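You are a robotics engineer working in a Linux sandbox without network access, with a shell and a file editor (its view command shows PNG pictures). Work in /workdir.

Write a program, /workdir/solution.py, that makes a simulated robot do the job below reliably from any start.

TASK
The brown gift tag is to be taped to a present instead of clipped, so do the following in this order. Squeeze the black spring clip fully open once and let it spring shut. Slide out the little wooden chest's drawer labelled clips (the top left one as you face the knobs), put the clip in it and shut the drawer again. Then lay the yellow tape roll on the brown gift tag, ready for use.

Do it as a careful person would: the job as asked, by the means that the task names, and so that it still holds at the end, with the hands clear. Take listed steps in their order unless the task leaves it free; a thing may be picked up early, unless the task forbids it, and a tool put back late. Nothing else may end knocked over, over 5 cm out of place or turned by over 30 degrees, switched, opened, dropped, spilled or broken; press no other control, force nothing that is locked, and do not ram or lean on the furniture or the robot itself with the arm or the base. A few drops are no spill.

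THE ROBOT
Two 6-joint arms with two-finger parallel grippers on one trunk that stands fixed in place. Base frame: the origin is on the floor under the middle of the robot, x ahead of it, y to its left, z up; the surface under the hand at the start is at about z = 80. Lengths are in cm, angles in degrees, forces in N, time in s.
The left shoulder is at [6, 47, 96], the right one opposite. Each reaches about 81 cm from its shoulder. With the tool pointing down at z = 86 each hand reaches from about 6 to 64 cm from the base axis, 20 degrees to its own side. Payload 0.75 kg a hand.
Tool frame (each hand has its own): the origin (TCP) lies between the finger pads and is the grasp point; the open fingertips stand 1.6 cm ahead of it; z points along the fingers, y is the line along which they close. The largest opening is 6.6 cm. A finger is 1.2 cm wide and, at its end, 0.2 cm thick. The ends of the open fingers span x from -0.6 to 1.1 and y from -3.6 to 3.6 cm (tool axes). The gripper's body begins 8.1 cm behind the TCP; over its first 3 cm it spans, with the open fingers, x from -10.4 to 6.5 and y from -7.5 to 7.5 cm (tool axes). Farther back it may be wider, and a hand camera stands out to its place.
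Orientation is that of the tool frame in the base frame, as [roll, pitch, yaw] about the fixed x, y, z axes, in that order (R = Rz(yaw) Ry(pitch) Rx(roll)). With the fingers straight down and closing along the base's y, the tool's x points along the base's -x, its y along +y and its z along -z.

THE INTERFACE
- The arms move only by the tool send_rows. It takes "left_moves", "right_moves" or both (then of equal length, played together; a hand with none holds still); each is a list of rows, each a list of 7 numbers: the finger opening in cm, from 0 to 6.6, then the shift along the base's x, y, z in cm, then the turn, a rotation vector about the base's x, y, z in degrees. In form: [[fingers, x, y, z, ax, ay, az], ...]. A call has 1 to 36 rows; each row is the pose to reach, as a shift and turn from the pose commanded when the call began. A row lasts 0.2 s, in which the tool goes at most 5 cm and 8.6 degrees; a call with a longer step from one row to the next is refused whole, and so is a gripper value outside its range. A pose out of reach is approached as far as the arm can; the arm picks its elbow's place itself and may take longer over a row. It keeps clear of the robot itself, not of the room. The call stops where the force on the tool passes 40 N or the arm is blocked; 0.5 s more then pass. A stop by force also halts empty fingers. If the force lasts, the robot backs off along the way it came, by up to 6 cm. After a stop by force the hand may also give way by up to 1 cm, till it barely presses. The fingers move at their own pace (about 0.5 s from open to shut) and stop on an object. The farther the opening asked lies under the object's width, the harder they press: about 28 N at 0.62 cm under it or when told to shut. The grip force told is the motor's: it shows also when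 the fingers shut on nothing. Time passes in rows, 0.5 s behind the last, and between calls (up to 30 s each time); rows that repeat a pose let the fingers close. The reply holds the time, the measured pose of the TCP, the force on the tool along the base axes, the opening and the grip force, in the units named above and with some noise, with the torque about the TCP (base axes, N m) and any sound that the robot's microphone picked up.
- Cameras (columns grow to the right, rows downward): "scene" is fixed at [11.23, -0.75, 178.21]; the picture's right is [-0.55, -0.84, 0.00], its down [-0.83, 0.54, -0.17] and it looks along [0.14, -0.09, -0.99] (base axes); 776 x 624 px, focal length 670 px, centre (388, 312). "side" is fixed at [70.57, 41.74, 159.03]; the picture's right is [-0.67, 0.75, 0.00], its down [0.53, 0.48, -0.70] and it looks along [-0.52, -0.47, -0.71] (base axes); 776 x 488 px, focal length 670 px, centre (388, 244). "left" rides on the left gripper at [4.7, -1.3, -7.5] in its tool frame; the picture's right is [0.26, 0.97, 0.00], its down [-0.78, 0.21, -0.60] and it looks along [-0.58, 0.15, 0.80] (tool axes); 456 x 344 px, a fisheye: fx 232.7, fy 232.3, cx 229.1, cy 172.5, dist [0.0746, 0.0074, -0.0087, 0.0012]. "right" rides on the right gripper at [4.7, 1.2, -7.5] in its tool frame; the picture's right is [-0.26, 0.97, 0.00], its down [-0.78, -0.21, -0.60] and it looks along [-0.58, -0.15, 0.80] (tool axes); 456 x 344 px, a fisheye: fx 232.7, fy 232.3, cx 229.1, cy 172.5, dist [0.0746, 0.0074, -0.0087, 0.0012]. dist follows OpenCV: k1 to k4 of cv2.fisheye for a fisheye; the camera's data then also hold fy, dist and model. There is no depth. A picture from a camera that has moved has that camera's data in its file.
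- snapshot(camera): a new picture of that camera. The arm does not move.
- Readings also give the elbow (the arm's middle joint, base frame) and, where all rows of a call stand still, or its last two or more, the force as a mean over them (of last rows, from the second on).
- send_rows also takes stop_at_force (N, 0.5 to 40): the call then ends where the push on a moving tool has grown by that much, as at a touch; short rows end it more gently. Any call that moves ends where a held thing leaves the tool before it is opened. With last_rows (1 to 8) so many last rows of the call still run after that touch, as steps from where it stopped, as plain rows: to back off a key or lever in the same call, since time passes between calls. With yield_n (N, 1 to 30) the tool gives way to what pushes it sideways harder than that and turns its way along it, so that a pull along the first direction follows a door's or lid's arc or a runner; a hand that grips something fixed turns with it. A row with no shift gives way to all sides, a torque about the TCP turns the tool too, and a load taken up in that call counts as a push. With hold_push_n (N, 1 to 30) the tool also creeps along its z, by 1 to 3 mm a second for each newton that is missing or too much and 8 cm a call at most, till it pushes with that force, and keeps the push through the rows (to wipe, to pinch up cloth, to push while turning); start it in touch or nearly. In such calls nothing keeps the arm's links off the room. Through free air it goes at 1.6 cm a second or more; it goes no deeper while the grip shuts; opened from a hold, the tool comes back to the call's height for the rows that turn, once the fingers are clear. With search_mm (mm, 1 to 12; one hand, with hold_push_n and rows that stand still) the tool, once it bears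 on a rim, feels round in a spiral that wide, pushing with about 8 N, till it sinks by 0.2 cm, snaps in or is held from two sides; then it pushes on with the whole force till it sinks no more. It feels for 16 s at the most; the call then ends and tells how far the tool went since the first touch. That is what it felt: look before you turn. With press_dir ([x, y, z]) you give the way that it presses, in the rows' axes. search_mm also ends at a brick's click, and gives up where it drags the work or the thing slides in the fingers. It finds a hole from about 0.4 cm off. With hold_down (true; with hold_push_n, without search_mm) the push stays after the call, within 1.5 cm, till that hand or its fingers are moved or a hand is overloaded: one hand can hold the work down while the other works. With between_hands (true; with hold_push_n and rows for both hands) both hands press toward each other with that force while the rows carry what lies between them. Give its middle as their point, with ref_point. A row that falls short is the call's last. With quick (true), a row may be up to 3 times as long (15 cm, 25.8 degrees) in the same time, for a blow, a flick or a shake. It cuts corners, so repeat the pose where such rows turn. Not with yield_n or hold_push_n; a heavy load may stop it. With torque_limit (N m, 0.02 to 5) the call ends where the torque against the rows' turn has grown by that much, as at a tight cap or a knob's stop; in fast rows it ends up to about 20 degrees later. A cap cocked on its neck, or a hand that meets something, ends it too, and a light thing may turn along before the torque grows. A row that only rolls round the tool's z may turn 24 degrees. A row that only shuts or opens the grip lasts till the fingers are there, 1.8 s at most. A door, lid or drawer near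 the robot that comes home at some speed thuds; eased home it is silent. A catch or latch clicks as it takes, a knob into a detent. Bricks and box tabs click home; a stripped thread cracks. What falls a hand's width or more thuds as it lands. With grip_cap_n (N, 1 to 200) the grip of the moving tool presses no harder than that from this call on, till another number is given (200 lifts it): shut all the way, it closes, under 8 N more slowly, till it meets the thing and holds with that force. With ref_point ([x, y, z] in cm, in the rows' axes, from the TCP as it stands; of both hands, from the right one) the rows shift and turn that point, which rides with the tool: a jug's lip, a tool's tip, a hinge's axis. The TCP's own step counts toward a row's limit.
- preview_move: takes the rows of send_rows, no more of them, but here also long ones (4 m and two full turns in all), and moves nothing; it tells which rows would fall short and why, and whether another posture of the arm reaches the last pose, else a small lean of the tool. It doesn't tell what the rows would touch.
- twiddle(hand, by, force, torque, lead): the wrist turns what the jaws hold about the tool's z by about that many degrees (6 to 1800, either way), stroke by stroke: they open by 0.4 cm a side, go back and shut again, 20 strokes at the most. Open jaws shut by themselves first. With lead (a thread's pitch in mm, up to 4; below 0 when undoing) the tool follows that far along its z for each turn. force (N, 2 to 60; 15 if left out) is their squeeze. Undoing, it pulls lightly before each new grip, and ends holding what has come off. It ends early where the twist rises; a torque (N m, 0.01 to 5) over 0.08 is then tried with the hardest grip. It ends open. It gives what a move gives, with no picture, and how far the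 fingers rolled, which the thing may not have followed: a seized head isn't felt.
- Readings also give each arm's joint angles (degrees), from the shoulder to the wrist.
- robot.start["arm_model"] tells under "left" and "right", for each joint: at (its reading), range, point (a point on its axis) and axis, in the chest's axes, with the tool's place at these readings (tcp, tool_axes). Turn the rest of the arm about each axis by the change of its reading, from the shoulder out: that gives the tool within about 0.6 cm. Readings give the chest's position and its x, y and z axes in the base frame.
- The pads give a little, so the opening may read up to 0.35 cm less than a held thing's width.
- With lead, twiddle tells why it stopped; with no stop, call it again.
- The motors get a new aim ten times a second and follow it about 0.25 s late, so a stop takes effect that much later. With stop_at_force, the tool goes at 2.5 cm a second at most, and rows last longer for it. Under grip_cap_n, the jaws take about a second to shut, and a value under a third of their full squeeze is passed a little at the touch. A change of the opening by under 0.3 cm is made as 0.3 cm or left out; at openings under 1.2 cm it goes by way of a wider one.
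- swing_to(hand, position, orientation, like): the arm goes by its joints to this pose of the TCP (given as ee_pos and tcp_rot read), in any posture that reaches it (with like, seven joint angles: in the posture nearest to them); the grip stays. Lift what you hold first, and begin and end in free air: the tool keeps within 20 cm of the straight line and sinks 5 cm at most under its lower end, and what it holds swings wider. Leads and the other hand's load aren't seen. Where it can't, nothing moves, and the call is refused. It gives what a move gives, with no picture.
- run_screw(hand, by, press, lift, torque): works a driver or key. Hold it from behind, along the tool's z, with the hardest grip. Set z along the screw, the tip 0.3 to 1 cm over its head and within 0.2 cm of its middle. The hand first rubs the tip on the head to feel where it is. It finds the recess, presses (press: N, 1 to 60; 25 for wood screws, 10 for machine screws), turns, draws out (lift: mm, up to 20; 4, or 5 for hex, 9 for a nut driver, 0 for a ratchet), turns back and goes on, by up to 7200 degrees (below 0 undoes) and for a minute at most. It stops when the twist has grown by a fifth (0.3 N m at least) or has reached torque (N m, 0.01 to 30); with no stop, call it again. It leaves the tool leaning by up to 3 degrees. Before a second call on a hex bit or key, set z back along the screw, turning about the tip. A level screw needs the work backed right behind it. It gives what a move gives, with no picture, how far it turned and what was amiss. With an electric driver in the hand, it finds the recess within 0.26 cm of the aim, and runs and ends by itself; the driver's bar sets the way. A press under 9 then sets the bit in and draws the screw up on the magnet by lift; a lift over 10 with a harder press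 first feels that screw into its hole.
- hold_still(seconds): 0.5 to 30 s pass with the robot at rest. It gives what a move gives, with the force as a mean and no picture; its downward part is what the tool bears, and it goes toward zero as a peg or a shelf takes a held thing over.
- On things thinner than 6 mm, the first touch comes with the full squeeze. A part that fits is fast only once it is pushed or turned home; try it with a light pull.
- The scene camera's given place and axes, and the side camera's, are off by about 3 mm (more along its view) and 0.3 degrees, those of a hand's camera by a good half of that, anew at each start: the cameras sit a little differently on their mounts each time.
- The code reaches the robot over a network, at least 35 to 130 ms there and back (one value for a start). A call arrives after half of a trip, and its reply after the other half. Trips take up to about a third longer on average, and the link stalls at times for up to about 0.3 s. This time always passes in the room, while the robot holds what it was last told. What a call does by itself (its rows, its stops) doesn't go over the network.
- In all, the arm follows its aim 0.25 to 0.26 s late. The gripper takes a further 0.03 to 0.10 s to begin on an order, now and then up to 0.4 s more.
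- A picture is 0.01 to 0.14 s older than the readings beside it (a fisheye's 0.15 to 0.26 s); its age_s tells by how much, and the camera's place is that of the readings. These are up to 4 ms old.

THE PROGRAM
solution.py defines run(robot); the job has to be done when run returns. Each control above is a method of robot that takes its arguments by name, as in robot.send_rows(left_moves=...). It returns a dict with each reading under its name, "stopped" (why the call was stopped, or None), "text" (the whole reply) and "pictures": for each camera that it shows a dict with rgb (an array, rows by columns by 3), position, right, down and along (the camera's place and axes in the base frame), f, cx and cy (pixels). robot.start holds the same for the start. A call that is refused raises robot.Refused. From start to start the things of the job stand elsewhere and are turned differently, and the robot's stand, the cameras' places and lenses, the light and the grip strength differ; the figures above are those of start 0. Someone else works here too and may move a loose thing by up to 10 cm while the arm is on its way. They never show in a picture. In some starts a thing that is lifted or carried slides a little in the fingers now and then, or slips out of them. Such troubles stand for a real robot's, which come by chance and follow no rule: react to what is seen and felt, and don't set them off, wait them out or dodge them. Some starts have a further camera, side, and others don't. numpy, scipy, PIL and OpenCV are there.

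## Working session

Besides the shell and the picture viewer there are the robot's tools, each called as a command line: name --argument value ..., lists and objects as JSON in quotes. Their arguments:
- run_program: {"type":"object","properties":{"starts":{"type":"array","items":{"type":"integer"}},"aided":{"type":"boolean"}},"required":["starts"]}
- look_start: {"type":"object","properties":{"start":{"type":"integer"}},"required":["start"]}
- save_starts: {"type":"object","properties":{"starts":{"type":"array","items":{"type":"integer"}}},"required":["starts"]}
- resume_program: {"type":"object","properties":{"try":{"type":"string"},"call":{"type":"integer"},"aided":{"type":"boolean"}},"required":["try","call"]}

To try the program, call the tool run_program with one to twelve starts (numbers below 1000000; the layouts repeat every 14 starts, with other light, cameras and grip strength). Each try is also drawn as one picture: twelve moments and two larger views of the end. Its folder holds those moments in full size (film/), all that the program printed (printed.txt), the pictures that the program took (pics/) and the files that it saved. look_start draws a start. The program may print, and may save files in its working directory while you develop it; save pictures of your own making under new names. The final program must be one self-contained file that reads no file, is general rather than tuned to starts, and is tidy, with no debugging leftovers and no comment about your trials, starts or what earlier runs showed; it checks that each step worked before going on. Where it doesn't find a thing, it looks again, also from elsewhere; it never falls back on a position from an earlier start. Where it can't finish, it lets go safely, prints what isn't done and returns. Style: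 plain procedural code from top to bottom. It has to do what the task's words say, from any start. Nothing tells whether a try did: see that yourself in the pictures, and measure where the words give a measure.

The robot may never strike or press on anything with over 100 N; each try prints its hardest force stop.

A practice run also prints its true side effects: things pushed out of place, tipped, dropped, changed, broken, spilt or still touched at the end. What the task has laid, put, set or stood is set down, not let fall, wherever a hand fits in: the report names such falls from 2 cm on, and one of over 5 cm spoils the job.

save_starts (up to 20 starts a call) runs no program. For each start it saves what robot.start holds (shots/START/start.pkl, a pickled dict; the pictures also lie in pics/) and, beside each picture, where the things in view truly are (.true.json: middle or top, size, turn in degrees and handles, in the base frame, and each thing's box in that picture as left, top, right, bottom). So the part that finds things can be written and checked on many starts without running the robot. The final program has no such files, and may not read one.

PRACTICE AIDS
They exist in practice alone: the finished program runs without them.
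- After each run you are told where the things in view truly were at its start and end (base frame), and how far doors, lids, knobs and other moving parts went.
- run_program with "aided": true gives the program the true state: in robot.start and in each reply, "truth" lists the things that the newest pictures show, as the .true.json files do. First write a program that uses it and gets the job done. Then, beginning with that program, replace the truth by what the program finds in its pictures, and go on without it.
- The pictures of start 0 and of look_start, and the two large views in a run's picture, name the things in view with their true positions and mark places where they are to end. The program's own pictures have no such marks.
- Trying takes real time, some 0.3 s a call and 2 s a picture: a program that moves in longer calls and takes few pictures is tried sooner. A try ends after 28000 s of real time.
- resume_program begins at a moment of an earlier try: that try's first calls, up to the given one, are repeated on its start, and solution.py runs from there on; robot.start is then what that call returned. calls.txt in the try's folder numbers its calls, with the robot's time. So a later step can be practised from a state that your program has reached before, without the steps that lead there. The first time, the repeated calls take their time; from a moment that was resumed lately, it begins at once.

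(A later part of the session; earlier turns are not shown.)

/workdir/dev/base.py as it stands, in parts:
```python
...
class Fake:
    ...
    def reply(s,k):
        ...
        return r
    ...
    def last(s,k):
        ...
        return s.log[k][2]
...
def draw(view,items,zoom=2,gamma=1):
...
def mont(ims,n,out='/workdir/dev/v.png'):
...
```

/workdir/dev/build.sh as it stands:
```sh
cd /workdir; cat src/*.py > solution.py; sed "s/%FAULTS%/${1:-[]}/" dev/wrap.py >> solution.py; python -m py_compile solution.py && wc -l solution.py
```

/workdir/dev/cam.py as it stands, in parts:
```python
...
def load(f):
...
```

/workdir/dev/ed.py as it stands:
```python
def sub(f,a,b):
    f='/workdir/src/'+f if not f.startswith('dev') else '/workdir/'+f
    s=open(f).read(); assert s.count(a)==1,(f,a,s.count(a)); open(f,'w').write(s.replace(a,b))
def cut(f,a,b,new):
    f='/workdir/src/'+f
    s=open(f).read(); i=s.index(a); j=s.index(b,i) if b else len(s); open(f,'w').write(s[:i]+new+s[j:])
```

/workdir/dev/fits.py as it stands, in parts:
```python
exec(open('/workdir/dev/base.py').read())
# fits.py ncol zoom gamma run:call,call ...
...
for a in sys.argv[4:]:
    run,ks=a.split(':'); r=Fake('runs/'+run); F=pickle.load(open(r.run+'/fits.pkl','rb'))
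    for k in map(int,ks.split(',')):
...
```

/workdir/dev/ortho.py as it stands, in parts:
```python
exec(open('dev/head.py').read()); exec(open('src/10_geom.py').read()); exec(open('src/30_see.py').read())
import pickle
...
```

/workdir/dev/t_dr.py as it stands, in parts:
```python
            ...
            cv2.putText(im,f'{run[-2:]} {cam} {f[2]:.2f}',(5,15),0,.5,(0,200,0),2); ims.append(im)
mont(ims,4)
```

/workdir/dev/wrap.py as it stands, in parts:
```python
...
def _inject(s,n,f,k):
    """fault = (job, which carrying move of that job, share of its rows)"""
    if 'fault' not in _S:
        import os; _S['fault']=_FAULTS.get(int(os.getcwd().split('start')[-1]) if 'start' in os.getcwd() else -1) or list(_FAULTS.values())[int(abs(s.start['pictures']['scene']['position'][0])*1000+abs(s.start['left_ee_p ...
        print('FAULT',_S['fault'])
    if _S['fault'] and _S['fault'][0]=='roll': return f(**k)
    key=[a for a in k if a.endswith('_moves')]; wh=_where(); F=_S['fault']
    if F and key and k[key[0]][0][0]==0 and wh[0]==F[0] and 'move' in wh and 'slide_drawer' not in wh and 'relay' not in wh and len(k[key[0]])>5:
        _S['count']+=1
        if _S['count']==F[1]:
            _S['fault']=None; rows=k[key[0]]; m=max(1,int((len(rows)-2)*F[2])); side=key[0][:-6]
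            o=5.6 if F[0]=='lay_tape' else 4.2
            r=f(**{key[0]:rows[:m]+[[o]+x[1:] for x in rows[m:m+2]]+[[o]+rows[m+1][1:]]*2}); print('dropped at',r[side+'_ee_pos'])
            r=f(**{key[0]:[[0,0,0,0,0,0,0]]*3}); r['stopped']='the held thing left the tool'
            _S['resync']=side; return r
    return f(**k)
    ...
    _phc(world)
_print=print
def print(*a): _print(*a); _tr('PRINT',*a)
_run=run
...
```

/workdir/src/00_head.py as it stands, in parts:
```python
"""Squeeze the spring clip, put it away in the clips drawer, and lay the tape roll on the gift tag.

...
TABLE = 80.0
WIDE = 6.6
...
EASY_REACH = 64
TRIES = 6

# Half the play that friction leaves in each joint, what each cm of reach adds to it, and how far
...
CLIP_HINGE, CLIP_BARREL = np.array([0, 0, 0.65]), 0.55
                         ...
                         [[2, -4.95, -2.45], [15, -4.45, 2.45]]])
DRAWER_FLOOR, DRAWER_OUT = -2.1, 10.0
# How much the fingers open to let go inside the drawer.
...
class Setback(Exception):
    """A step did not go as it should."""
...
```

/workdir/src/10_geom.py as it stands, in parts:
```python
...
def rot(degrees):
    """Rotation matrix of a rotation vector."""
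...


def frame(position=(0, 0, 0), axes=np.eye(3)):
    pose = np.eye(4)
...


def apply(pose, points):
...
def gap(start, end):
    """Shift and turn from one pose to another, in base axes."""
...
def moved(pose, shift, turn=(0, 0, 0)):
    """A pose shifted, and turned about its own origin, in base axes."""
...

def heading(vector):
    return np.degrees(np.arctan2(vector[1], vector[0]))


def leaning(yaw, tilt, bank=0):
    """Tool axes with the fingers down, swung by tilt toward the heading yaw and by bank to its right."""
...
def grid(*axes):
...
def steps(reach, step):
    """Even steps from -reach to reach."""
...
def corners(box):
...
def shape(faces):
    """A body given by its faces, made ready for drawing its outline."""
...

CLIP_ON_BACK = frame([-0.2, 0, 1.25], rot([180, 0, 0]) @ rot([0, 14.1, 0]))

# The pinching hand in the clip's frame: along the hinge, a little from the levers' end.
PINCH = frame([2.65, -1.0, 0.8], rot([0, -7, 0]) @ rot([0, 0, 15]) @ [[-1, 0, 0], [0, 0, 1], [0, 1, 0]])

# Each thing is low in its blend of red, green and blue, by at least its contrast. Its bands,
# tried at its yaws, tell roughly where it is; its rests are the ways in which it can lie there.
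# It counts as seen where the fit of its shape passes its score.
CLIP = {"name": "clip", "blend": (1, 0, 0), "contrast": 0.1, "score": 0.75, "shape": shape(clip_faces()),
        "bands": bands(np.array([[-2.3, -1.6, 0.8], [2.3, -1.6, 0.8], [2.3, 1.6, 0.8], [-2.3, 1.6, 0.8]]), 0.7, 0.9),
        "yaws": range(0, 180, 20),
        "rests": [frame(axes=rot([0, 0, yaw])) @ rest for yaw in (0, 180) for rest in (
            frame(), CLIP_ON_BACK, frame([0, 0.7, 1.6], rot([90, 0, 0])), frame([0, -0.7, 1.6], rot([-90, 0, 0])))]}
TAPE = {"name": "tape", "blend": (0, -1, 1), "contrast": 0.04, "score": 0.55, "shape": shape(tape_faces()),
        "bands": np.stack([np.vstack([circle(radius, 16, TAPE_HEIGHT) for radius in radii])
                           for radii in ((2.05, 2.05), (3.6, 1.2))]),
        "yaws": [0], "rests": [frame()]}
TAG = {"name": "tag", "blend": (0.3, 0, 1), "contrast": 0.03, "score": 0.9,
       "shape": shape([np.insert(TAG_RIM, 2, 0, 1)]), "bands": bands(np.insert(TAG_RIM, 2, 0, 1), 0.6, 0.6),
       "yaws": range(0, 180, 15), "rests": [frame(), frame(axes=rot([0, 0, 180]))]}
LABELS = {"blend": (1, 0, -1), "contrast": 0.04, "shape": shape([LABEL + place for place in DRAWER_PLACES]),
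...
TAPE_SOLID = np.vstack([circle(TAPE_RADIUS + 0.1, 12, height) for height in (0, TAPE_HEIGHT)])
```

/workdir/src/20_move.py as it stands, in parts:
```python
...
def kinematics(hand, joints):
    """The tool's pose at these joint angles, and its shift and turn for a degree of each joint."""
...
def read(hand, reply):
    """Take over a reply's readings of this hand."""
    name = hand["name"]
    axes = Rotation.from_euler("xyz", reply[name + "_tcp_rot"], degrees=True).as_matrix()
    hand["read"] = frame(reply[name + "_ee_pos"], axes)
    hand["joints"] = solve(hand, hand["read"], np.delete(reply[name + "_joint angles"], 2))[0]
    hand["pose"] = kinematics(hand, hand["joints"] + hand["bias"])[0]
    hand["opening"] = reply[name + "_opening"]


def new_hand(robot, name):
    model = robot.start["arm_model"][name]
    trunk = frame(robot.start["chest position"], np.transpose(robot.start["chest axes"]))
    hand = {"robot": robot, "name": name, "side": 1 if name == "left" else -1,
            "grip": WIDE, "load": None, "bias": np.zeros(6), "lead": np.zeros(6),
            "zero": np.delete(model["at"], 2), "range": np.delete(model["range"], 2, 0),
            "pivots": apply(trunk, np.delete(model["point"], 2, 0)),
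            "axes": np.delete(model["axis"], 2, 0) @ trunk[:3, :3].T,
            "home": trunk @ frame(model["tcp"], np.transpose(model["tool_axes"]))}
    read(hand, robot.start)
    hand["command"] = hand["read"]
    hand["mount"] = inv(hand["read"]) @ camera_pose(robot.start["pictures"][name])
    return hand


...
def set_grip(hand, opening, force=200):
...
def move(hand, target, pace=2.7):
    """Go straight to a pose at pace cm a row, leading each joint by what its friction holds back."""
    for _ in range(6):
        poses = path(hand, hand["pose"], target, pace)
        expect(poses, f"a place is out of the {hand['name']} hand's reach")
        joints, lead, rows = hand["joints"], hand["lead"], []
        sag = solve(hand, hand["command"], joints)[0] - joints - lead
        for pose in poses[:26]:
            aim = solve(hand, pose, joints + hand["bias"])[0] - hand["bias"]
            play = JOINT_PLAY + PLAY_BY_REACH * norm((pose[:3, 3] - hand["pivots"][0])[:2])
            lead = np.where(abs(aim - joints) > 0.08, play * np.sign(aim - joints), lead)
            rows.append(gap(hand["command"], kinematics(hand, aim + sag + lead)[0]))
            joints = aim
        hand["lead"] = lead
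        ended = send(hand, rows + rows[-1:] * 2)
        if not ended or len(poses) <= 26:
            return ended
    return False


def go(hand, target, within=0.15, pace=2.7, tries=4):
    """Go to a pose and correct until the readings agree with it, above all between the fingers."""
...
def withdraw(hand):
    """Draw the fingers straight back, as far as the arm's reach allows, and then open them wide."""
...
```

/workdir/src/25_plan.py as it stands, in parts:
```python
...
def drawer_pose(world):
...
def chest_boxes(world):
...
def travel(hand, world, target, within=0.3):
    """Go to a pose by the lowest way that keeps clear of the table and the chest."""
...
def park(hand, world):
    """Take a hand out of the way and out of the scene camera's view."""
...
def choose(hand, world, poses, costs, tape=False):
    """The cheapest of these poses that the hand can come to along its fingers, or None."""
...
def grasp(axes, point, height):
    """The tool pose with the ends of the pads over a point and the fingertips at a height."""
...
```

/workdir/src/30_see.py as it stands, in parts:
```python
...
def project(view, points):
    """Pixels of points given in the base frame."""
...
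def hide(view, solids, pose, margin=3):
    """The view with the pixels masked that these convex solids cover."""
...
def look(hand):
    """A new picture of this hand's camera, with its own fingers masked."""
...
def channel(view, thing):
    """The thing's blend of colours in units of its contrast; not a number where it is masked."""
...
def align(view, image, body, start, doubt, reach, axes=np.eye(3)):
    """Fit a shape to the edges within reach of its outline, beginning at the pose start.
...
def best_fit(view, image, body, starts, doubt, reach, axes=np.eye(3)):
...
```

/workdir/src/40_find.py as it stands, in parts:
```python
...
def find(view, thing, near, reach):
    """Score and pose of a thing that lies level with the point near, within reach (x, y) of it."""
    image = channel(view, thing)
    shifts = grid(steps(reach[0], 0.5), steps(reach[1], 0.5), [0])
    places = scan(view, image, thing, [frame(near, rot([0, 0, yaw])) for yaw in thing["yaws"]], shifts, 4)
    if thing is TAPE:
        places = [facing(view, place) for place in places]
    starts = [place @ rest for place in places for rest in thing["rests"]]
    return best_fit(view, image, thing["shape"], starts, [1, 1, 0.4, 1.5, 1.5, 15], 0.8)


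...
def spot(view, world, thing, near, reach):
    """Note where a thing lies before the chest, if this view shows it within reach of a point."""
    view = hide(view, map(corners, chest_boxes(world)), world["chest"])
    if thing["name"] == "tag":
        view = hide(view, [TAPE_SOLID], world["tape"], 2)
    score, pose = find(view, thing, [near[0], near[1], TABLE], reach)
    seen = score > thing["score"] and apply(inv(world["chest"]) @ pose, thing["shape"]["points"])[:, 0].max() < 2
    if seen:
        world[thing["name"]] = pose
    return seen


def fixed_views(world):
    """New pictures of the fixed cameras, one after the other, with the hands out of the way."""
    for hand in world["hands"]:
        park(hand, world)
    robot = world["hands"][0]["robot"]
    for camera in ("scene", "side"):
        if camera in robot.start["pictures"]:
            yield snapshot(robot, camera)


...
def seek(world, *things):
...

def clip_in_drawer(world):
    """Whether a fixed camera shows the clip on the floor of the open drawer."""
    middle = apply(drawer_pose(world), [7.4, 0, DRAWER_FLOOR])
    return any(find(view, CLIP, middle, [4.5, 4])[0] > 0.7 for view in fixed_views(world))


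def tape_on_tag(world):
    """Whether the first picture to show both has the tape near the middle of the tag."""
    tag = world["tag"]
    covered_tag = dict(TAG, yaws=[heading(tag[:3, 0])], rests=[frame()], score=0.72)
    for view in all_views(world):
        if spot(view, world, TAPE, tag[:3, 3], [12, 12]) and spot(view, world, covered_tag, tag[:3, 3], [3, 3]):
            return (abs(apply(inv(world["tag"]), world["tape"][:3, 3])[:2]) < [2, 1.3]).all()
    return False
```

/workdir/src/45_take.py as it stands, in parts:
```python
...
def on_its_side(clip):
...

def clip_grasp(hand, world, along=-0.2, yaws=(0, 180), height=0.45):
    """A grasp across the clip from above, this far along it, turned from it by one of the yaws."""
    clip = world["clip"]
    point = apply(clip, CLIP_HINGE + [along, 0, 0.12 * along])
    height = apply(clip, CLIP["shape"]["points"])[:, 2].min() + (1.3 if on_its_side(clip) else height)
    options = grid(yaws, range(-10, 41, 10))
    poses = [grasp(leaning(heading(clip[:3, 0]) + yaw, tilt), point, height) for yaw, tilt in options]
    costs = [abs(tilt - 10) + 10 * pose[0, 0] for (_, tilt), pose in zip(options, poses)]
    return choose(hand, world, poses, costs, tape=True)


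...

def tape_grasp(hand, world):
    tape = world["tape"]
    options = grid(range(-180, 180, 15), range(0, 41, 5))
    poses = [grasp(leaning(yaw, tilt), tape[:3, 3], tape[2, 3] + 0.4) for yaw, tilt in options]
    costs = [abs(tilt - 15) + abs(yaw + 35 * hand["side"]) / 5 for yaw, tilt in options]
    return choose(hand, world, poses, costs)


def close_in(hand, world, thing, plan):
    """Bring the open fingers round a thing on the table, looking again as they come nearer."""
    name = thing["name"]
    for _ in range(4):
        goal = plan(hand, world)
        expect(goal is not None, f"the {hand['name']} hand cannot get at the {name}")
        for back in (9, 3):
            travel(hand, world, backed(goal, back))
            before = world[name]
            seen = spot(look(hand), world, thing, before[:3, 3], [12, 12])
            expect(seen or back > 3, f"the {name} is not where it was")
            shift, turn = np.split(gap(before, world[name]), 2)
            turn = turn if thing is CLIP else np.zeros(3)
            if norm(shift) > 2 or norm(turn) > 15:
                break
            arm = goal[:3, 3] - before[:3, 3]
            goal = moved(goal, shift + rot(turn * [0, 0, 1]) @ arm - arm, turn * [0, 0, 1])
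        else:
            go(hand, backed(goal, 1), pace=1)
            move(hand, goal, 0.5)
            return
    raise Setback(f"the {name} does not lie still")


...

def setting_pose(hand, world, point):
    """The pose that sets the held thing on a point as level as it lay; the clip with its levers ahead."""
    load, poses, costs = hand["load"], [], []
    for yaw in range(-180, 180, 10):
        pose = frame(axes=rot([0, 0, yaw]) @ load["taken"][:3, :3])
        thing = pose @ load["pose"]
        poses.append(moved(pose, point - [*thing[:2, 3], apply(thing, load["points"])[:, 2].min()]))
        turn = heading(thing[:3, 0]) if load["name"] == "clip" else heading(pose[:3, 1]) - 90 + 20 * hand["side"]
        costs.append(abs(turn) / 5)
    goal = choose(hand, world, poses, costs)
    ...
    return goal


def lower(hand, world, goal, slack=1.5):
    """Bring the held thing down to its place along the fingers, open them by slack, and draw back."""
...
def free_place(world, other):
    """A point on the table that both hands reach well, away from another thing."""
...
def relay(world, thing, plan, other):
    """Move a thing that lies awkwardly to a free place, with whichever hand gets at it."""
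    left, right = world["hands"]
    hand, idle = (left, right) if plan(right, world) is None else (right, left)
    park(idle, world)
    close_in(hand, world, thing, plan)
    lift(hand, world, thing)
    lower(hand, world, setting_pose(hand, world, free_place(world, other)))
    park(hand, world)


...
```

```bash
cd /workdir; cp -r src dev/src_v2; cat > /tmp/e.py <<'EOF'
exec(open('/workdir/dev/ed.py').read())
sub('20_move.py','''            rows.append(gap(hand["command"], kinematics(hand, aim + sag + lead)[0]))
            joints = aim
''','''            row, last = gap(hand["command"], kinematics(hand, aim + sag + lead)[0]), (rows or [0])[-1]
            too_long = (norm(np.split(row - last, 2), axis=1) > ROW_LIMITS).any()
            rows += [(last + row) / 2, row] if too_long else [row]
            joints = aim
''')
sub('00_head.py','''TRIES = 6
''','''ROW_LIMITS = (4.8, 8.4)
TRIES = 6
''')
sub('00_head.py','''DRAWER_FLOOR, DRAWER_OUT''','''# What is not bare table in a picture: the drawer's inside, and the table beside the chest.
DRAWER_INSIDE = [[2, -4.95, -2.45], [15, 4.95, 2.45]]
BESIDE_CHEST = [[-0.5, 5.7, -11.2], [20, 45, -11.2]]
DRAWER_FLOOR, DRAWER_OUT''')
sub('10_geom.py','''CLIP_ON_BACK = frame([-0.2, 0, 1.25], rot([180, 0, 0]) @ rot([0, 14.1, 0]))
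''','''CLIP_ON_BACK = frame([-0.2, 0, 1.25], rot([180, 0, 0]) @ rot([0, 14.1, 0]))
CLIP_ON_SIDES = [frame([0, 0.7 * side, 1.6], rot([90 * side, 0, 0])) for side in (1, -1)]
CLIP_UPRIGHT = frame([-0.9, 0, 2.4], rot([0, 90, 0]))
''')
sub('10_geom.py','''        "rests": [frame(axes=rot([0, 0, yaw])) @ rest for yaw in (0, 180) for rest in (
            frame(), CLIP_ON_BACK, frame([0, 0.7, 1.6], rot([90, 0, 0])), frame([0, -0.7, 1.6], rot([-90, 0, 0])))]}
''','''        "rests": turned([frame(), CLIP_ON_BACK, *CLIP_ON_SIDES], 180) + turned([CLIP_UPRIGHT], 60)}
''')
sub('10_geom.py','''"rests": [frame(), frame(axes=rot([0, 0, 180]))]}''','''"rests": turned([frame()], 180)}''')
sub('10_geom.py','''def heading(vector):''','''def turned(poses, step):
    """The poses turned all round the upright axis, in steps."""
    return [frame(axes=rot([0, 0, yaw])) @ pose for yaw in range(0, 360, step) for pose in poses]


def heading(vector):''')
cut('40_find.py','''    view = hide(view, map(corners, chest_boxes(world)), world["chest"])''','def fixed_views','''    view = hide(view, map(corners, [*chest_boxes(world), BESIDE_CHEST]), world["chest"])
    view = hide(view, [corners(DRAWER_INSIDE)], drawer_pose(world))
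    if thing["name"] == "tag":
        view = hide(view, [TAPE_SOLID], world["tape"], 2)
    score, pose = find(view, thing, [near[0], near[1], TABLE], reach)
    seen = score > thing["score"] and apply(inv(world["chest"]) @ pose, thing["shape"]["points"])[:, 0].max() < 2
    if seen:
        world[thing["name"]] = pose
    return seen


def follow(view, world, thing):
    """Note where a thing lies now. A glint may hide a part of it, so less will do where it has not moved."""
    before = world[thing["name"]]
    if spot(view, world, thing, before[:3, 3], [12, 12]):
        return True
    score, pose = align(view, channel(view, thing), thing["shape"], before, [0.4, 0.4, 0.2, 1, 1, 3], 0.5)
    if score > 0.5:
        world[thing["name"]] = pose
    return score > 0.5


''')
sub('45_take.py','''seen = spot(look(hand), world, thing, before[:3, 3], [12, 12])''','''seen = follow(look(hand), world, thing)''')
cut('40_find.py','def clip_in_drawer','def tape_on_tag','''def drawer_views(world):
    yield from fixed_views(world)
    left = world["hands"][0]
    travel(left, world, drawer_pose(world) @ frame([7, 0, 8], leaning(-10, 5)), 1)
    yield look(left)


def clip_in_drawer(world):
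    """Whether some camera shows the clip on the floor of the open drawer."""
    middle = apply(drawer_pose(world), [8, 0, DRAWER_FLOOR])
    return any(find(view, CLIP, middle, [5, 4])[0] > 0.7 for view in drawer_views(world))


''')
cut('45_take.py','def clip_grasp','def tape_grasp','''def upright(clip):
    return abs(clip[2, 0]) > 0.7


def clip_grasp(hand, world, along=-0.2, yaws=(0, 180), height=0.45):
    """A grasp across the clip from above, this far along it, turned from it by one of the yaws."""
    clip = world["clip"]
    point = apply(clip, CLIP_HINGE + [along, 0, 0.12 * along])
    foot = apply(clip, CLIP["shape"]["points"])[:, 2].min()
    height = foot + (1.3 if on_its_side(clip) or upright(clip) else height)
    way = heading(clip[:3, 2] if upright(clip) else clip[:3, 0])
    options = grid(yaws, range(-10, 41, 10))
    poses = [grasp(leaning(way + yaw, tilt), point, height) for yaw, tilt in options]
    costs = [abs(tilt - 10) + 10 * pose[0, 0] for (_, tilt), pose in zip(options, poses)]
    return choose(hand, world, poses, costs, tape=True)


def squeeze_grasp(hand, world):
    """A grasp on the levers if the clip lies on its side; else one near its mouth that leaves them free."""
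    if upright(world["clip"]):
        return None
    if on_its_side(world["clip"]):
        return clip_grasp(hand, world, along=2.0)
    return clip_grasp(hand, world, along=-1.3, yaws=(0,), height=0.3)


''')
sub('45_take.py','''    """Move a thing that lies awkwardly to a free place, with whichever hand gets at it."""''','''    """Move a thing that lies awkwardly to a free place, with whichever hand gets at it.

    A clip that stands upright is set down aslant, so that it comes to lie.
    """''')
sub('45_take.py','''    lower(hand, world, setting_pose(hand, world, free_place(world, other)))
    park(hand, world)
''','''    slant = 33 if thing is CLIP and upright(world["clip"]) else 0
    lower(hand, world, setting_pose(hand, world, free_place(world, other), slant))
    seek(world, thing)
''')
sub('45_take.py','''def setting_pose(hand, world, point):
    """The pose that sets the held thing on a point as level as it lay; the clip with its levers ahead."""''','''def setting_pose(hand, world, point, slant=0):
    """The pose that sets the held thing on a point as it lay, or aslant; the clip with its levers ahead."""''')
sub('45_take.py','''rot([0, 0, yaw]) @ load["taken"][:3, :3])''','''rot([0, 0, yaw]) @ load["taken"][:3, :3] @ rot([0, -slant, 0]))''')
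EOF
python /tmp/e.py; cat > dev/t_fp.py <<'EOF'
exec(open('/workdir/dev/base.py').read())
# whole-table clip search on every logged search view; prints score and distance to the truth
ims=[]
_find=find; last={}
def find(*a):
    r=_find(*a); last['r']=r; last['v']=a[0]; return r
for run in sys.argv[1:]:
    r=Fake(run); F=pickle.load(open(run+'/fits.pkl','rb')); out=[]
    for k in sorted({f[0] for f in F}):
        if not r.log[k][2]['pictures']: continue
        fs=[f for f in F if f[0]==k]; cam=list(r.log[k][2]['pictures'])[0]
        if 'search' not in fs[0][6] and 'tape_on_tag' not in fs[0][6]: continue
        lab=[f for f in F if f[1]=='labels' and f[0]<k][-1][3]; own=[f for f in F if f[1]=='own' and f[0]<k]
        chest=frame([*lab[:2,3],91.2],rot([0,0,heading(lab[:3,0])]))
        w={'chest':chest,'out':max(0,-apply(inv(chest),own[-1][3][:3,3])[0]) if own else 0}
        v=r.reply(k)['pictures'][cam]; v['pose']=fs[0][4]; sh=v['rgb'].shape[:2]; v['hidden']=np.zeros(sh,bool)
        if cam in('left','right'):
            q=r.last(k); hp=frame(q[cam+'_ee_pos'],Rotation.from_euler('xyz',q[cam+'_tcp_rot'],degrees=True).as_matrix())
            v['hidden']=np.unpackbits(fs[0][5])[:sh[0]*sh[1]].reshape(sh)>0
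        t=time.time(); ok=spot(v,w,CLIP,apply(chest,[-14,0,0]),[14,35]); s,p=last['r']
        tr=[x for j in range(k+1) for x in (r.log[j][2].get('truth') or []) if x['name'].endswith('spring clip')]
        d=None if p is None or not tr else norm(apply(p,[0,0,.6])-tr[-1]['centre'])
        out.append(f"{k}{cam[:2]} {s:.2f}{'*' if ok else ''}"+('' if d is None else f' d{d:.1f}')+('' if p is None else ' U' if upright(p) else ' S' if on_its_side(p) else ' B' if p[2,2]<0 else ''))
        if len(sys.argv)<=3 and len(ims)<9: ims.append(draw(last['v'],[(CLIP['shape'],p)] if p is not None else [],456/sh[1]))
    print(run[5:],*out,sep=' | ')
if ims: mont(ims,3)
EOF
python dev/t_fp.py runs/015_start66 runs/015_start60
```

```text
015_start66 | 22sc 0.99* d0.9 | 37sc 0.86* d1.1 U | 38si 0.92* d0.3 U | 54sc 0.86* d1.1 U | 55si 0.93* d0.3 U | 74sc 0.86* d1.1 U | 75si 0.93* d0.3 U | 91sc 0.86* d1.1 U | 92si 0.93* d0.3 U | 111sc 0.86* d1.1 U | 112si 0.94* d0.3 U
015_start60 | 22sc 0.99* d0.6 | 88sc 0.58 d39.3 U | 89si 0.73 d18.3 U | 107sc 0.62 d45.2 U | 108si 0.50 d37.2 B | 127sc 0.62 d45.3 U | 128si 0.51 d37.1 B | 129sc 0.62 d45.2 U | 130si 0.50 d37.2 B | 149sc 0.63 d45.2 U | 150si 0.51 d37.2 B | 151sc 0.62 d45.3 U | 152si 0.51 d37.3 | 171sc 0.62 d45.1 U | 172si 0.51 d37.1 B | 173sc 0.62 d45.2 U | 174si 0.50 d37.3 | 193sc 0.62 d45.2 U | 194si 0.51 d37.3 | 195sc 0.62 d45.2 U | 196si 0.49 d46.3 U
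```

```bash
cd /workdir; ls -d runs/01[2-5]_* | xargs -n 14 -P 2 python dev/t_fp.py | cut -c1-420; python dev/t_fp.py runs/015_start60 >/dev/null
```

```text
012_start34 | 22sc 1.00* d0.3 | 38sc 1.00* d0.3 | 132sc 0.64 d36.0 U | 153sc 0.54 d34.2 U
012_start39 | 22sc 0.99* d1.4 | 116sc 0.54 d35.6 U | 138sc 0.61 d35.2 U | 139sc 0.66 d35.2 U | 140si 0.60 d34.4 B | 169sc 0.65 d35.2 U
012_start40 | 22sc 1.00* d0.8 | 114sc 0.75 d32.5 U | 155sc 0.74 d32.5 U
012_start44 | 22sc 0.98* d0.6 | 117sc 0.71 d23.7 | 156sc 0.79* d31.1 B
012_start45 | 22sc 0.99* d0.5 | 113sc 0.48 d25.6 U | 152sc 0.46 d33.0 U
012_start46 | 22sc 1.00* d0.2 | 117sc 0.59 d25.0 U | 138sc 0.57 d31.9 S
013_start50 | 22sc 0.99* d0.6 | 85sc 0.99* d0.6 | 125sc 0.68 d23.7 B | 126sc 0.68 d34.3 B | 147sc 0.68 d23.7 B
013_start51 | 22sc 1.00* d0.5 | 88sc 0.98* d0.3 B | 127sc 0.93* d36.1 U | 128sc 0.93* d36.1 U | 148sc 0.93* d36.1 U
013_start52 | 22sc 0.99* d0.9 | 85sc 1.00* d0.8 | 124sc 0.67 d20.2 U | 125sc 0.67 d20.2 U | 166sc 0.66 d32.8 U
013_start53 | 22sc 1.00* d0.4 | 88sc 1.00* d0.3 B | 105sc 1.00* d0.4 B | 149sc 0.42 d34.2 S | 150sc 0.55 d35.1 U | 170sc 0.57 d34.2 U
013_start54 | 22sc 1.00* d0.7 | 88sc 0.95* d31.3 U | 89si 0.93* d0.2 B | 100sc 0.92* d18.0 U | 101si 0.94* d0.2 B | 112sc 0.95* d31.4 U | 113si 0.94* d0.2 B | 124sc 0.95* d31.4 U | 125si 0.94* d0.2 B | 136sc 0.95* d31.3 U | 137si 0.95* d0.2 B
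013_start55 | 22sc 1.00* d0.7 | 110sc 0.78* d40.7 B | 111sc 0.78* d40.7 B | 146sc 0.78* d40.7 B | 147sc 0.78* d40.7 B | 169sc 0.80* d38.4 B
013_start56 | 22sc 0.98* d0.7 | 114sc 0.91* d29.6 U | 115sc 0.91* d29.6 U | 149sc 0.91* d29.6 U | 150sc 0.91* d29.6 U | 172sc 0.91* d29.6 U
013_start57 | 22sc 0.99* d0.8 | 37sc 0.97* d0.9 | 96sc 0.93* d1.7 U | 138sc 0.70 d23.7 B | 139sc 0.70 d23.7 B | 160sc 0.70 d33.1 B
014_start54 | 22sc 1.00* d0.7 | 88sc 0.94* d54.2 U | 127sc 0.94* d36.2 U | 128sc 0.94* d36.2 U | 170sc 0.95* d36.2 U
014_start58 | 22sc 1.00* d0.5 | 89sc 1.00* d0.5 | 107sc 1.00* d0.5 | 190sc 0.66 d38.7 U | 191sc 0.66 d38.7 U | 231sc 0.54 d33.1 U
014_start59 | 22sc 1.00* d0.6 | 90sc 1.00* d0.8 | 131sc 0.53 d25.6 U | 132sc 0.53 d25.6 U | 174sc 0.70 d30.5 S
014_start60 | 22sc 0.99* d0.6
014_start61 | 22sc 1.00* d0.4 | 86sc 1.00* d0.4 | 101sc 1.00* d0.4 | 142sc 0.86* d36.7 U | 143sc 0.85* d37.2 U | 164sc 0.86* d36.7 U
014_start62 | 22sc 1.00* d0.3 | 86sc 1.00* d0.3 B | 104sc 1.00* d0.3 B | 122sc 1.00* d0.2 B | 139sc 1.00* d0.3 B | 158sc 1.00* d0.3 B
015_start60 | 22sc 0.99* d0.6 | 88sc 0.58 d39.3 U | 89si 0.73 d18.3 U | 107sc 0.62 d45.2 U | 108si 0.50 d37.2 B | 127sc 0.62 d45.3 U | 128si 0.51 d37.1 B | 129sc 0.62 d45.2 U | 130si 0.50 d37.2 B | 149sc 0.63 d45.2 U | 150si 0.51 d37.2 B | 151sc 0.62 d45.3 U | 152si 0.51 d37.3 | 171sc 0.62 d45.1 U | 172si 0.51 d37.1 B | 173sc 0.62 d45.2 U | 174si 0.50 d37.3 | 193sc 0.62 d45.2 U | 194si 0.51 d37.3 | 195sc 0.62 d45.2 U
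015_start62 | 22sc 1.00* d0.3 | 90sc 0.99* d0.3 | 109sc 0.99* d0.3 | 164sc 1.00* d0.2 | 203sc 0.60 d36.0 U | 204sc 0.60 d36.0 U | 226sc 0.53 d34.4 U
015_start63 | 22sc 0.98* d0.5 | 36sc 0.97* d0.4 B | 94sc 0.98* d0.4 B | 101sc 0.98* d0.4 B | 108sc 0.98* d0.4 B | 126sc 0.98* d0.4 B | 131sc 0.98* d0.4 B | 161sc 0.97* d0.4 B
015_start64 | 22sc 0.98* d0.4 | 38sc 0.60 d85.9 U | 39si 0.57 d84.5 | 58sc 0.61 d85.8 U | 59si 0.59 d84.5 | 78sc 0.61 d85.8 U | 79si 0.59 d84.5 | 98sc 0.60 d85.8 U | 99si 0.57 d84.5 | 118sc 0.60 d85.9 U | 119si 0.57 d84.5
015_start65 | 22sc 0.99* d0.6 | 35sc 0.99* d0.5 | 120sc 0.63 d42.9 U | 121sc 0.64 d42.9 U | 143sc 0.63 d42.9 U
015_start66 | 22sc 0.99* d0.9 | 37sc 0.86* d1.1 U | 38si 0.92* d0.3 U | 54sc 0.86* d1.1 U | 55si 0.93* d0.3 U | 74sc 0.86* d1.1 U | 75si 0.93* d0.3 U | 91sc 0.86* d1.1 U | 92si 0.93* d0.3 U | 111sc 0.86* d1.1 U | 112si 0.94* d0.3 U
015_start67 | 22sc 0.99* d0.6 | 39sc 1.00* d0.6 B | 132sc 0.55 d36.1 U | 133sc 0.53 d36.0 U | 154sc 0.50 d35.7 S
```

View /workdir/dev/v.png

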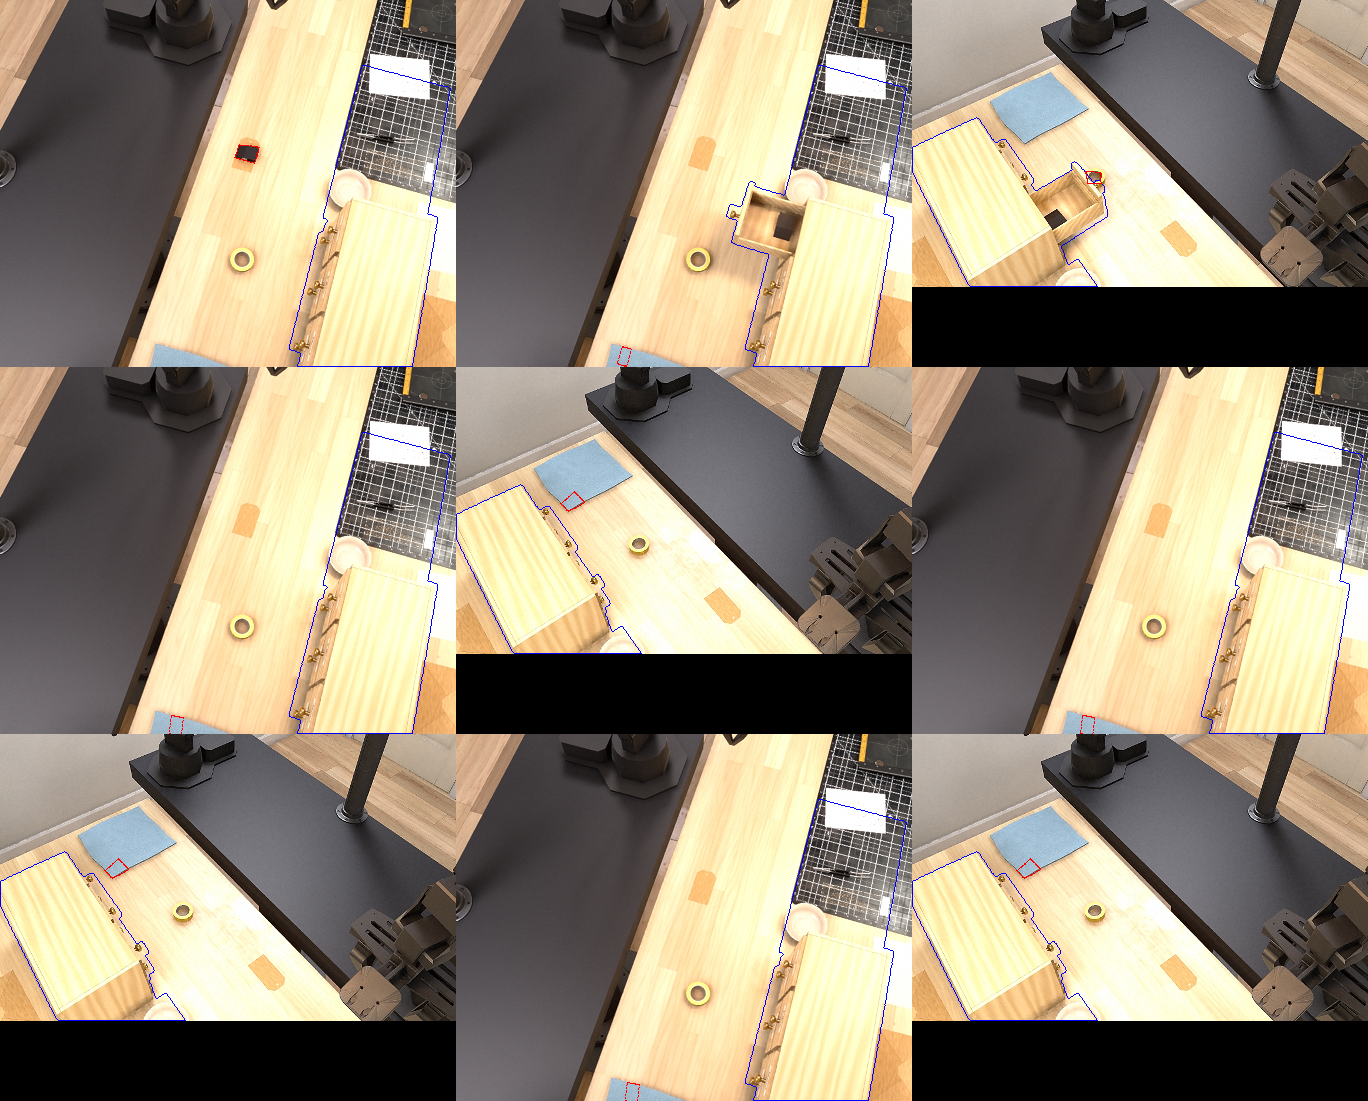

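```bash
cd /workdir; cat > /tmp/p.py <<'EOF'
s=open('/workdir/dev/t_fp.py').read()
s=s.replace("if len(sys.argv)<=3 and len(ims)<9: ims.append(draw(last['v'],[(CLIP['shape'],p)] if p is not None else [],456/sh[1]))",
"""if p is not None and os.environ.get('SHOW') and eval(os.environ['SHOW']) and len(ims)<12 and run not in shown:
            shown.add(run); im=draw(last['v'],[(CLIP['shape'],p)],2); c=np.int32(project(v,p[:3,3])*2); im=np.pad(im,((150,150),(150,150),(0,0)))[max(0,c[1]):c[1]+300,max(0,c[0]):c[0]+300].copy(); cv2.putText(im,run[5:]+' '+out[-1][:12],(3,290),0,.5,(0,255,0),1); ims.append(im)""").replace("ims=[]","ims=[]; shown=set()").replace("mont(ims,3)","mont(ims,4)")
open('/workdir/dev/t_fp.py','w').write(s)
EOF
python /tmp/p.py; SHOW="s>0.68 and d>1.5" python dev/t_fp.py runs/012_start4[04] runs/013_start5[014567] runs/014_start5[49] runs/014_start61 runs/015_start60 > /dev/null
```

```text
(no output)
```

View /workdir/dev/v.png

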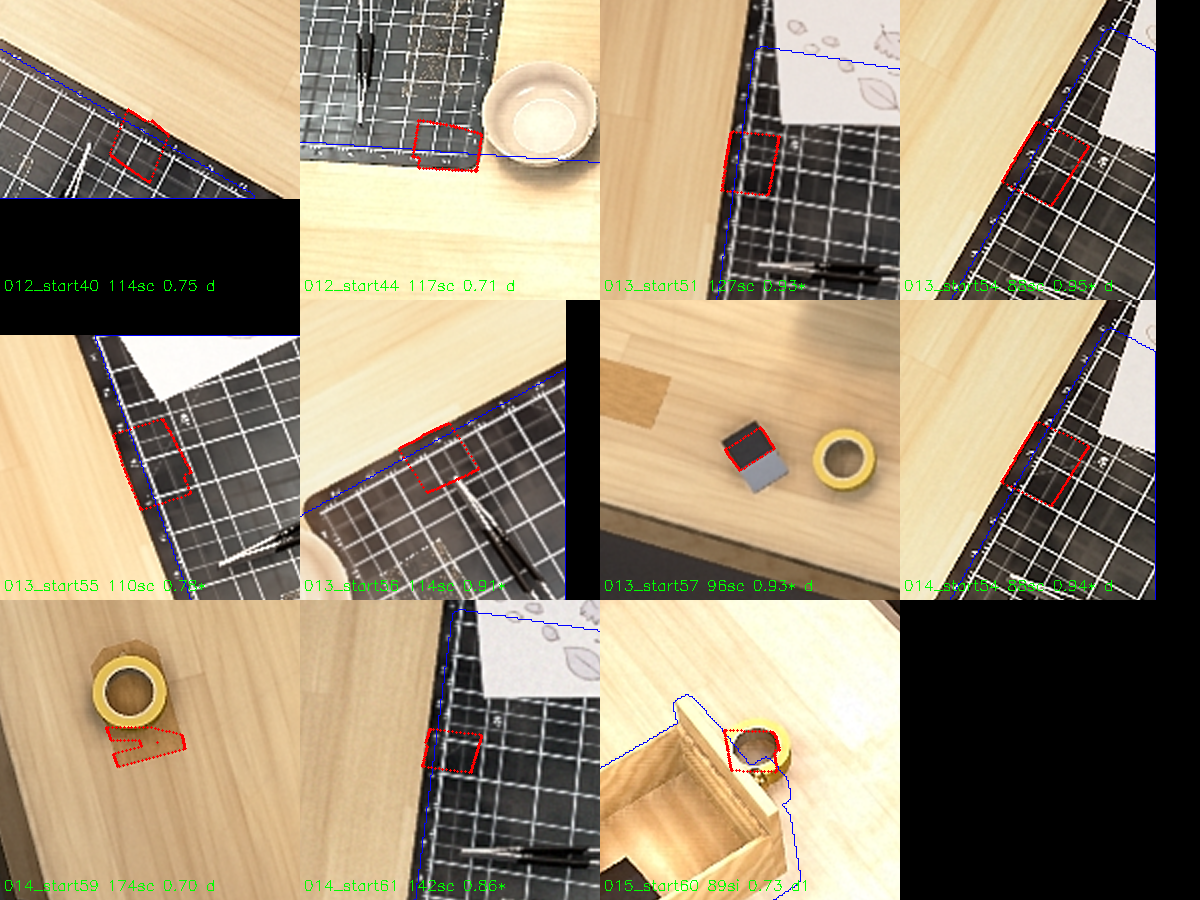

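```bash
cd /workdir; cat > /tmp/e.py <<'EOF'
exec(open('/workdir/dev/ed.py').read())
sub('00_head.py','[[-0.5, 5.7, -11.2], [20, 45, -11.2]]','[[-3.5, 5.7, -11.2], [20, 45, -11.2]]')
sub('40_find.py','''    starts = [place @ rest for place in places for rest in thing["rests"]]
    return best_fit(view, image, thing["shape"], starts, [1, 1, 0.4, 1.5, 1.5, 15], 0.8)
''','''    fits = [(0.0, None)]
    for rests, weight in thing["rests"]:
        starts = [place @ rest for place in places for rest in rests]
        score, pose = best_fit(view, image, thing["shape"], starts, [1, 1, 0.4, 1.5, 1.5, 15], 0.8)
        fits.append((weight * score, pose))
    return max(fits, key=lambda fit: fit[0])
''')
sub('10_geom.py','''"rests": turned([frame(), CLIP_ON_BACK, *CLIP_ON_SIDES], 180) + turned([CLIP_UPRIGHT], 60)}''','''"rests": [(turned([frame(), CLIP_ON_BACK, *CLIP_ON_SIDES], 180), 1), (turned([CLIP_UPRIGHT], 60), 0.9)]}''')
sub('10_geom.py','''"rests": turned([frame()], 180)}''','''"rests": [(turned([frame()], 180), 1)]}''')
sub('10_geom.py','''"rests": [frame()]}''','''"rests": [([frame()], 1)]}''')
sub('40_find.py','''rests=[frame()], ''','''rests=TAPE["rests"], ''')
sub('10_geom.py','''# tried at its yaws, tell roughly where it is; its rests are the ways in which it can lie there.
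# It counts as seen where the fit of its shape passes its score.''','''# tried at its yaws, tell roughly where it is; its rests are the ways in which it can lie there,
# weighted by how likely they are. It counts as seen where the fit of its shape passes its score.''')
EOF
python /tmp/e.py;  ls -d runs/01[2-5]_* | xargs -n 14 -P 2 python dev/t_fp.py | cut -c1-250; grep -n "fit.*clip" runs/013_start57/trace.txt
```

```text
012_start34 | 22sc 1.00* d0.3 | 38sc 1.00* d0.3 | 132sc 0.58 d36.0 U | 153sc 0.48 d34.2 U
012_start39 | 22sc 0.99* d1.4 | 116sc 0.54 d43.5 B | 138sc 0.55 d35.2 U | 139sc 0.59 d35.2 U | 140si 0.60 d34.4 B | 169sc 0.62 d34.5 B
012_start40 | 22sc 1.00* d0.8 | 114sc 0.63 d30.5 U | 155sc 0.59 d33.4 U
012_start44 | 22sc 0.98* d0.6 | 117sc 0.57 d38.8 U | 156sc 0.60 d34.2 U
012_start45 | 22sc 0.99* d0.5 | 113sc 0.46 d27.0 S | 152sc 0.42 d33.0 U
012_start46 | 22sc 1.00* d0.2 | 117sc 0.54 d25.0 U | 138sc 0.57 d31.9 S
013_start50 | 22sc 0.99* d0.6 | 85sc 0.99* d0.6 | 125sc 0.57 d27.4 U | 126sc 0.52 d44.6 | 147sc 0.53 d33.7 U
013_start51 | 22sc 1.00* d0.5 | 88sc 0.98* d0.3 B | 127sc 0.67 d34.5 U | 128sc 0.68 d34.5 U | 148sc 0.66 d34.5 U
013_start52 | 22sc 0.99* d0.9 | 85sc 1.00* d0.8 | 124sc 0.60 d20.2 U | 125sc 0.60 d20.2 U | 166sc 0.59 d32.8 U
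013_start53 | 22sc 1.00* d0.4 | 88sc 1.00* d0.3 B | 105sc 1.00* d0.4 B | 149sc 0.44 d35.3 U | 150sc 0.50 d35.1 U | 170sc 0.52 d34.2 U
013_start54 | 22sc 1.00* d0.7 | 88sc 0.51 d40.1 U | 89si 0.93* d0.2 B | 100sc 0.51 d40.1 U | 101si 0.94* d0.2 B | 112sc 0.56 d25.5 U | 113si 0.94* d0.2 B | 124sc 0.51 d40.1 U | 125si 0.94* d0.2 B | 136sc 0.51 d40.1 U | 137si 0.95* d0.2 B
013_start55 | 22sc 1.00* d0.7 | 110sc 0.57 d35.6 B | 111sc 0.58 d35.6 B | 146sc 0.58 d35.6 B | 147sc 0.59 d35.6 B | 169sc 0.60 d35.6 B
013_start56 | 22sc 0.98* d0.7 | 114sc 0.58 d36.5 U | 115sc 0.58 d36.4 U | 149sc 0.48 d44.6 | 150sc 0.49 d44.6 | 172sc 0.50 d34.2 U
013_start57 | 22sc 0.99* d0.8 | 37sc 0.97* d0.9 | 96sc 0.87* d0.7 B | 138sc 0.60 d30.7 U | 139sc 0.57 d30.8 U | 160sc 0.60 d33.8 U
014_start54 | 22sc 1.00* d0.7 | 88sc 0.85* d0.5 | 127sc 0.51 d43.9 U | 128sc 0.51 d43.9 U | 170sc 0.51 d33.0 U
014_start58 | 22sc 1.00* d0.5 | 89sc 1.00* d0.5 | 107sc 1.00* d0.5 | 190sc 0.59 d38.7 U | 191sc 0.60 d38.7 U | 231sc 0.51 d44.7
014_start59 | 22sc 1.00* d0.6 | 90sc 1.00* d0.8 | 131sc 0.50 d42.9 | 132sc 0.49 d42.9 | 174sc 0.70 d30.5 S
014_start60 | 22sc 0.99* d0.6
014_start61 | 22sc 1.00* d0.4 | 86sc 1.00* d0.4 | 101sc 1.00* d0.4 | 142sc 0.57 d44.3 | 143sc 0.58 d44.3 | 164sc 0.62 d32.6 U
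014_start62 | 22sc 1.00* d0.3 | 86sc 1.00* d0.3 B | 104sc 1.00* d0.3 B | 122sc 1.00* d0.2 B | 139sc 1.00* d0.3 B | 158sc 1.00* d0.3 B
015_start60 | 22sc 0.99* d0.6 | 88sc 0.56 d40.3 | 89si 0.66 d19.6 | 107sc 0.56 d47.1 | 108si 0.50 d37.2 B | 127sc 0.57 d47.1 | 128si 0.51 d37.1 B | 129sc 0.57 d47.1 | 130si 0.50 d37.2 B | 149sc 0.56 d45.2 U | 150si 0.51 d37.2 B | 151sc 0.57 d47.1 | 1
015_start62 | 22sc 1.00* d0.3 | 90sc 0.99* d0.3 | 109sc 0.99* d0.3 | 164sc 1.00* d0.2 | 203sc 0.54 d36.0 U | 204sc 0.54 d36.0 U | 226sc 0.56 d34.5 U
015_start63 | 22sc 0.98* d0.5 | 36sc 0.97* d0.4 B | 94sc 0.98* d0.4 B | 101sc 0.98* d0.4 B | 108sc 0.98* d0.4 B | 126sc 0.98* d0.4 B | 131sc 0.98* d0.4 B | 161sc 0.97* d0.4 B
015_start64 | 22sc 0.98* d0.4 | 38sc 0.54 d85.9 U | 39si 0.57 d84.5 | 58sc 0.55 d85.8 U | 59si 0.59 d84.5 | 78sc 0.55 d85.8 U | 79si 0.59 d84.5 | 98sc 0.54 d85.8 U | 99si 0.57 d84.5 | 118sc 0.54 d85.9 U | 119si 0.57 d84.5
015_start65 | 22sc 0.99* d0.6 | 35sc 0.99* d0.5 | 120sc 0.57 d42.9 U | 121sc 0.58 d42.9 U | 143sc 0.57 d42.9 U
015_start66 | 22sc 0.99* d0.9 | 37sc 0.77* d1.1 U | 38si 0.83* d0.3 U | 54sc 0.77* d1.1 U | 55si 0.83* d0.3 U | 74sc 0.77* d1.1 U | 75si 0.83* d0.3 U | 91sc 0.77* d1.1 U | 92si 0.83* d0.3 U | 111sc 0.77* d1.1 U | 112si 0.84* d0.3 U
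015_start67 | 22sc 0.99* d0.6 | 39sc 1.00* d0.6 B | 132sc 0.49 d36.1 U | 133sc 0.48 d36.0 U | 154sc 0.50 d35.7 S
26: 22 fit squeeze_clip clip 0.99 [28.33 21.13 79.82 -0.19 -0.3  -0.49]
27: 22 fit squeeze_clip tape 0.98 [27.71  1.09 79.96  0.42 -1.06 47.93]
29: 25 fit squeeze_clip clip 1.00 [29.01 21.12 80.   -0.97 -0.14 -0.73]
31: 27 fit squeeze_clip clip 1.00 [29.   21.15 80.05 -0.38 -0.32 -0.37]
44: 37 fit squeeze_clip clip 0.97 [31.53 13.96 80.02  0.62  0.23 51.22]
45: 37 fit squeeze_clip tape 0.98 [27.71  1.09 79.95  0.44 -1.05 48.25]
47: 40 fit squeeze_clip clip 0.99 [32.38 14.06 80.09 -0.21 -0.31 50.6 ]
49: 42 fit squeeze_clip clip 1.00 [32.34 14.08 80.08 -0.89 -0.09 50.46]
56: 51 fit squeeze_clip clip 0.86 [ 30.77  14.08  85.83 -44.2    0.2    0.46]
59: 55 fit squeeze_clip clip 0.94 [ 30.79  14.17  85.72 -44.75  -0.13  -0.1 ]
61: 57 fit squeeze_clip clip 0.88 [ 30.86  14.24  85.54 -46.    -2.11  -1.55]
98: 91 fit stow_clip clip 0.96 [32.26 14.   80.09 -0.26 -0.06 49.85]
100: 94 fit stow_clip clip 0.52 [ 19.19  16.57  80.77   0.93   0.52 -91.05]
104: 96 fit stow_clip clip 0.87 [  26.24    8.28   81.4    72.16 -151.09    7.5 ]
106: 99 fit stow_clip clip 0.89 [26.72  7.89 80.13 -0.37  0.23 49.69]
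108:101 fit stow_clip clip 0.84 [26.74  7.91 80.14 -0.63 -0.16 49.44]
110:103 fit stow_clip clip 0.92 [26.72  7.92 80.09 -0.73 -0.07 49.64]
128:120 fit stow_clip clip 0.95 [46.27  5.77 89.12  0.19 -0.15 15.14]
```

```bash
cd /workdir; cat > /tmp/e.py <<'EOF'
exec(open('/workdir/dev/ed.py').read())
sub('dev/wrap.py',"_S['fault'][0]=='roll': return f(**k)","_S['fault'][0] in('roll','side'): return f(**k)")
sub('dev/wrap.py',"_print=print\n","""_pinch=pinch
def pinch(hand,world):
    F=_S.get('fault')
    if F and F[0]=='side':
        _S['fault']=None; left,right=world['hands']
        set_grip(right,0,3); left['load']=None; set_grip(left,WIDE); withdraw(left); park(left,world)
        goal=frame(free_place(world,TAPE)+[0,4,1.9],rot([0,0,F[1]])@rot([-90,0,0]))@PINCH
        go(right,moved(goal,[0,0,3]),1); go(right,goal,.3,.5); set_grip(right,4); withdraw(right); raise Setback('INJECTED side')
    _pinch(hand,world)
_print=print
""")
EOF
python /tmp/e.py; sed -i "s/_FAULTS.get(int(os.getcwd().split('start')\[-1\]) if 'start' in os.getcwd() else -1)/&/" dev/wrap.py; grep -h FAULT runs/015_*/printed.txt; sh dev/build.sh "{60:('stow_clip',3,.99),63:('roll',60,7),66:('roll',55,9),68:('side',0),69:('side',50),70:('stow_clip',3,.99)}"
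```

```text
FAULT ('stow_clip', 3, 0.99)
FAULT ('stow_clip', 3, 0.72)
FAULT ('roll', 60, 7)
FAULT ('roll', 66, 8)
FAULT ('roll', 45, 6)
FAULT ('roll', 55, 9)
FAULT ('roll', 50, 6)
1209 solution.py
```

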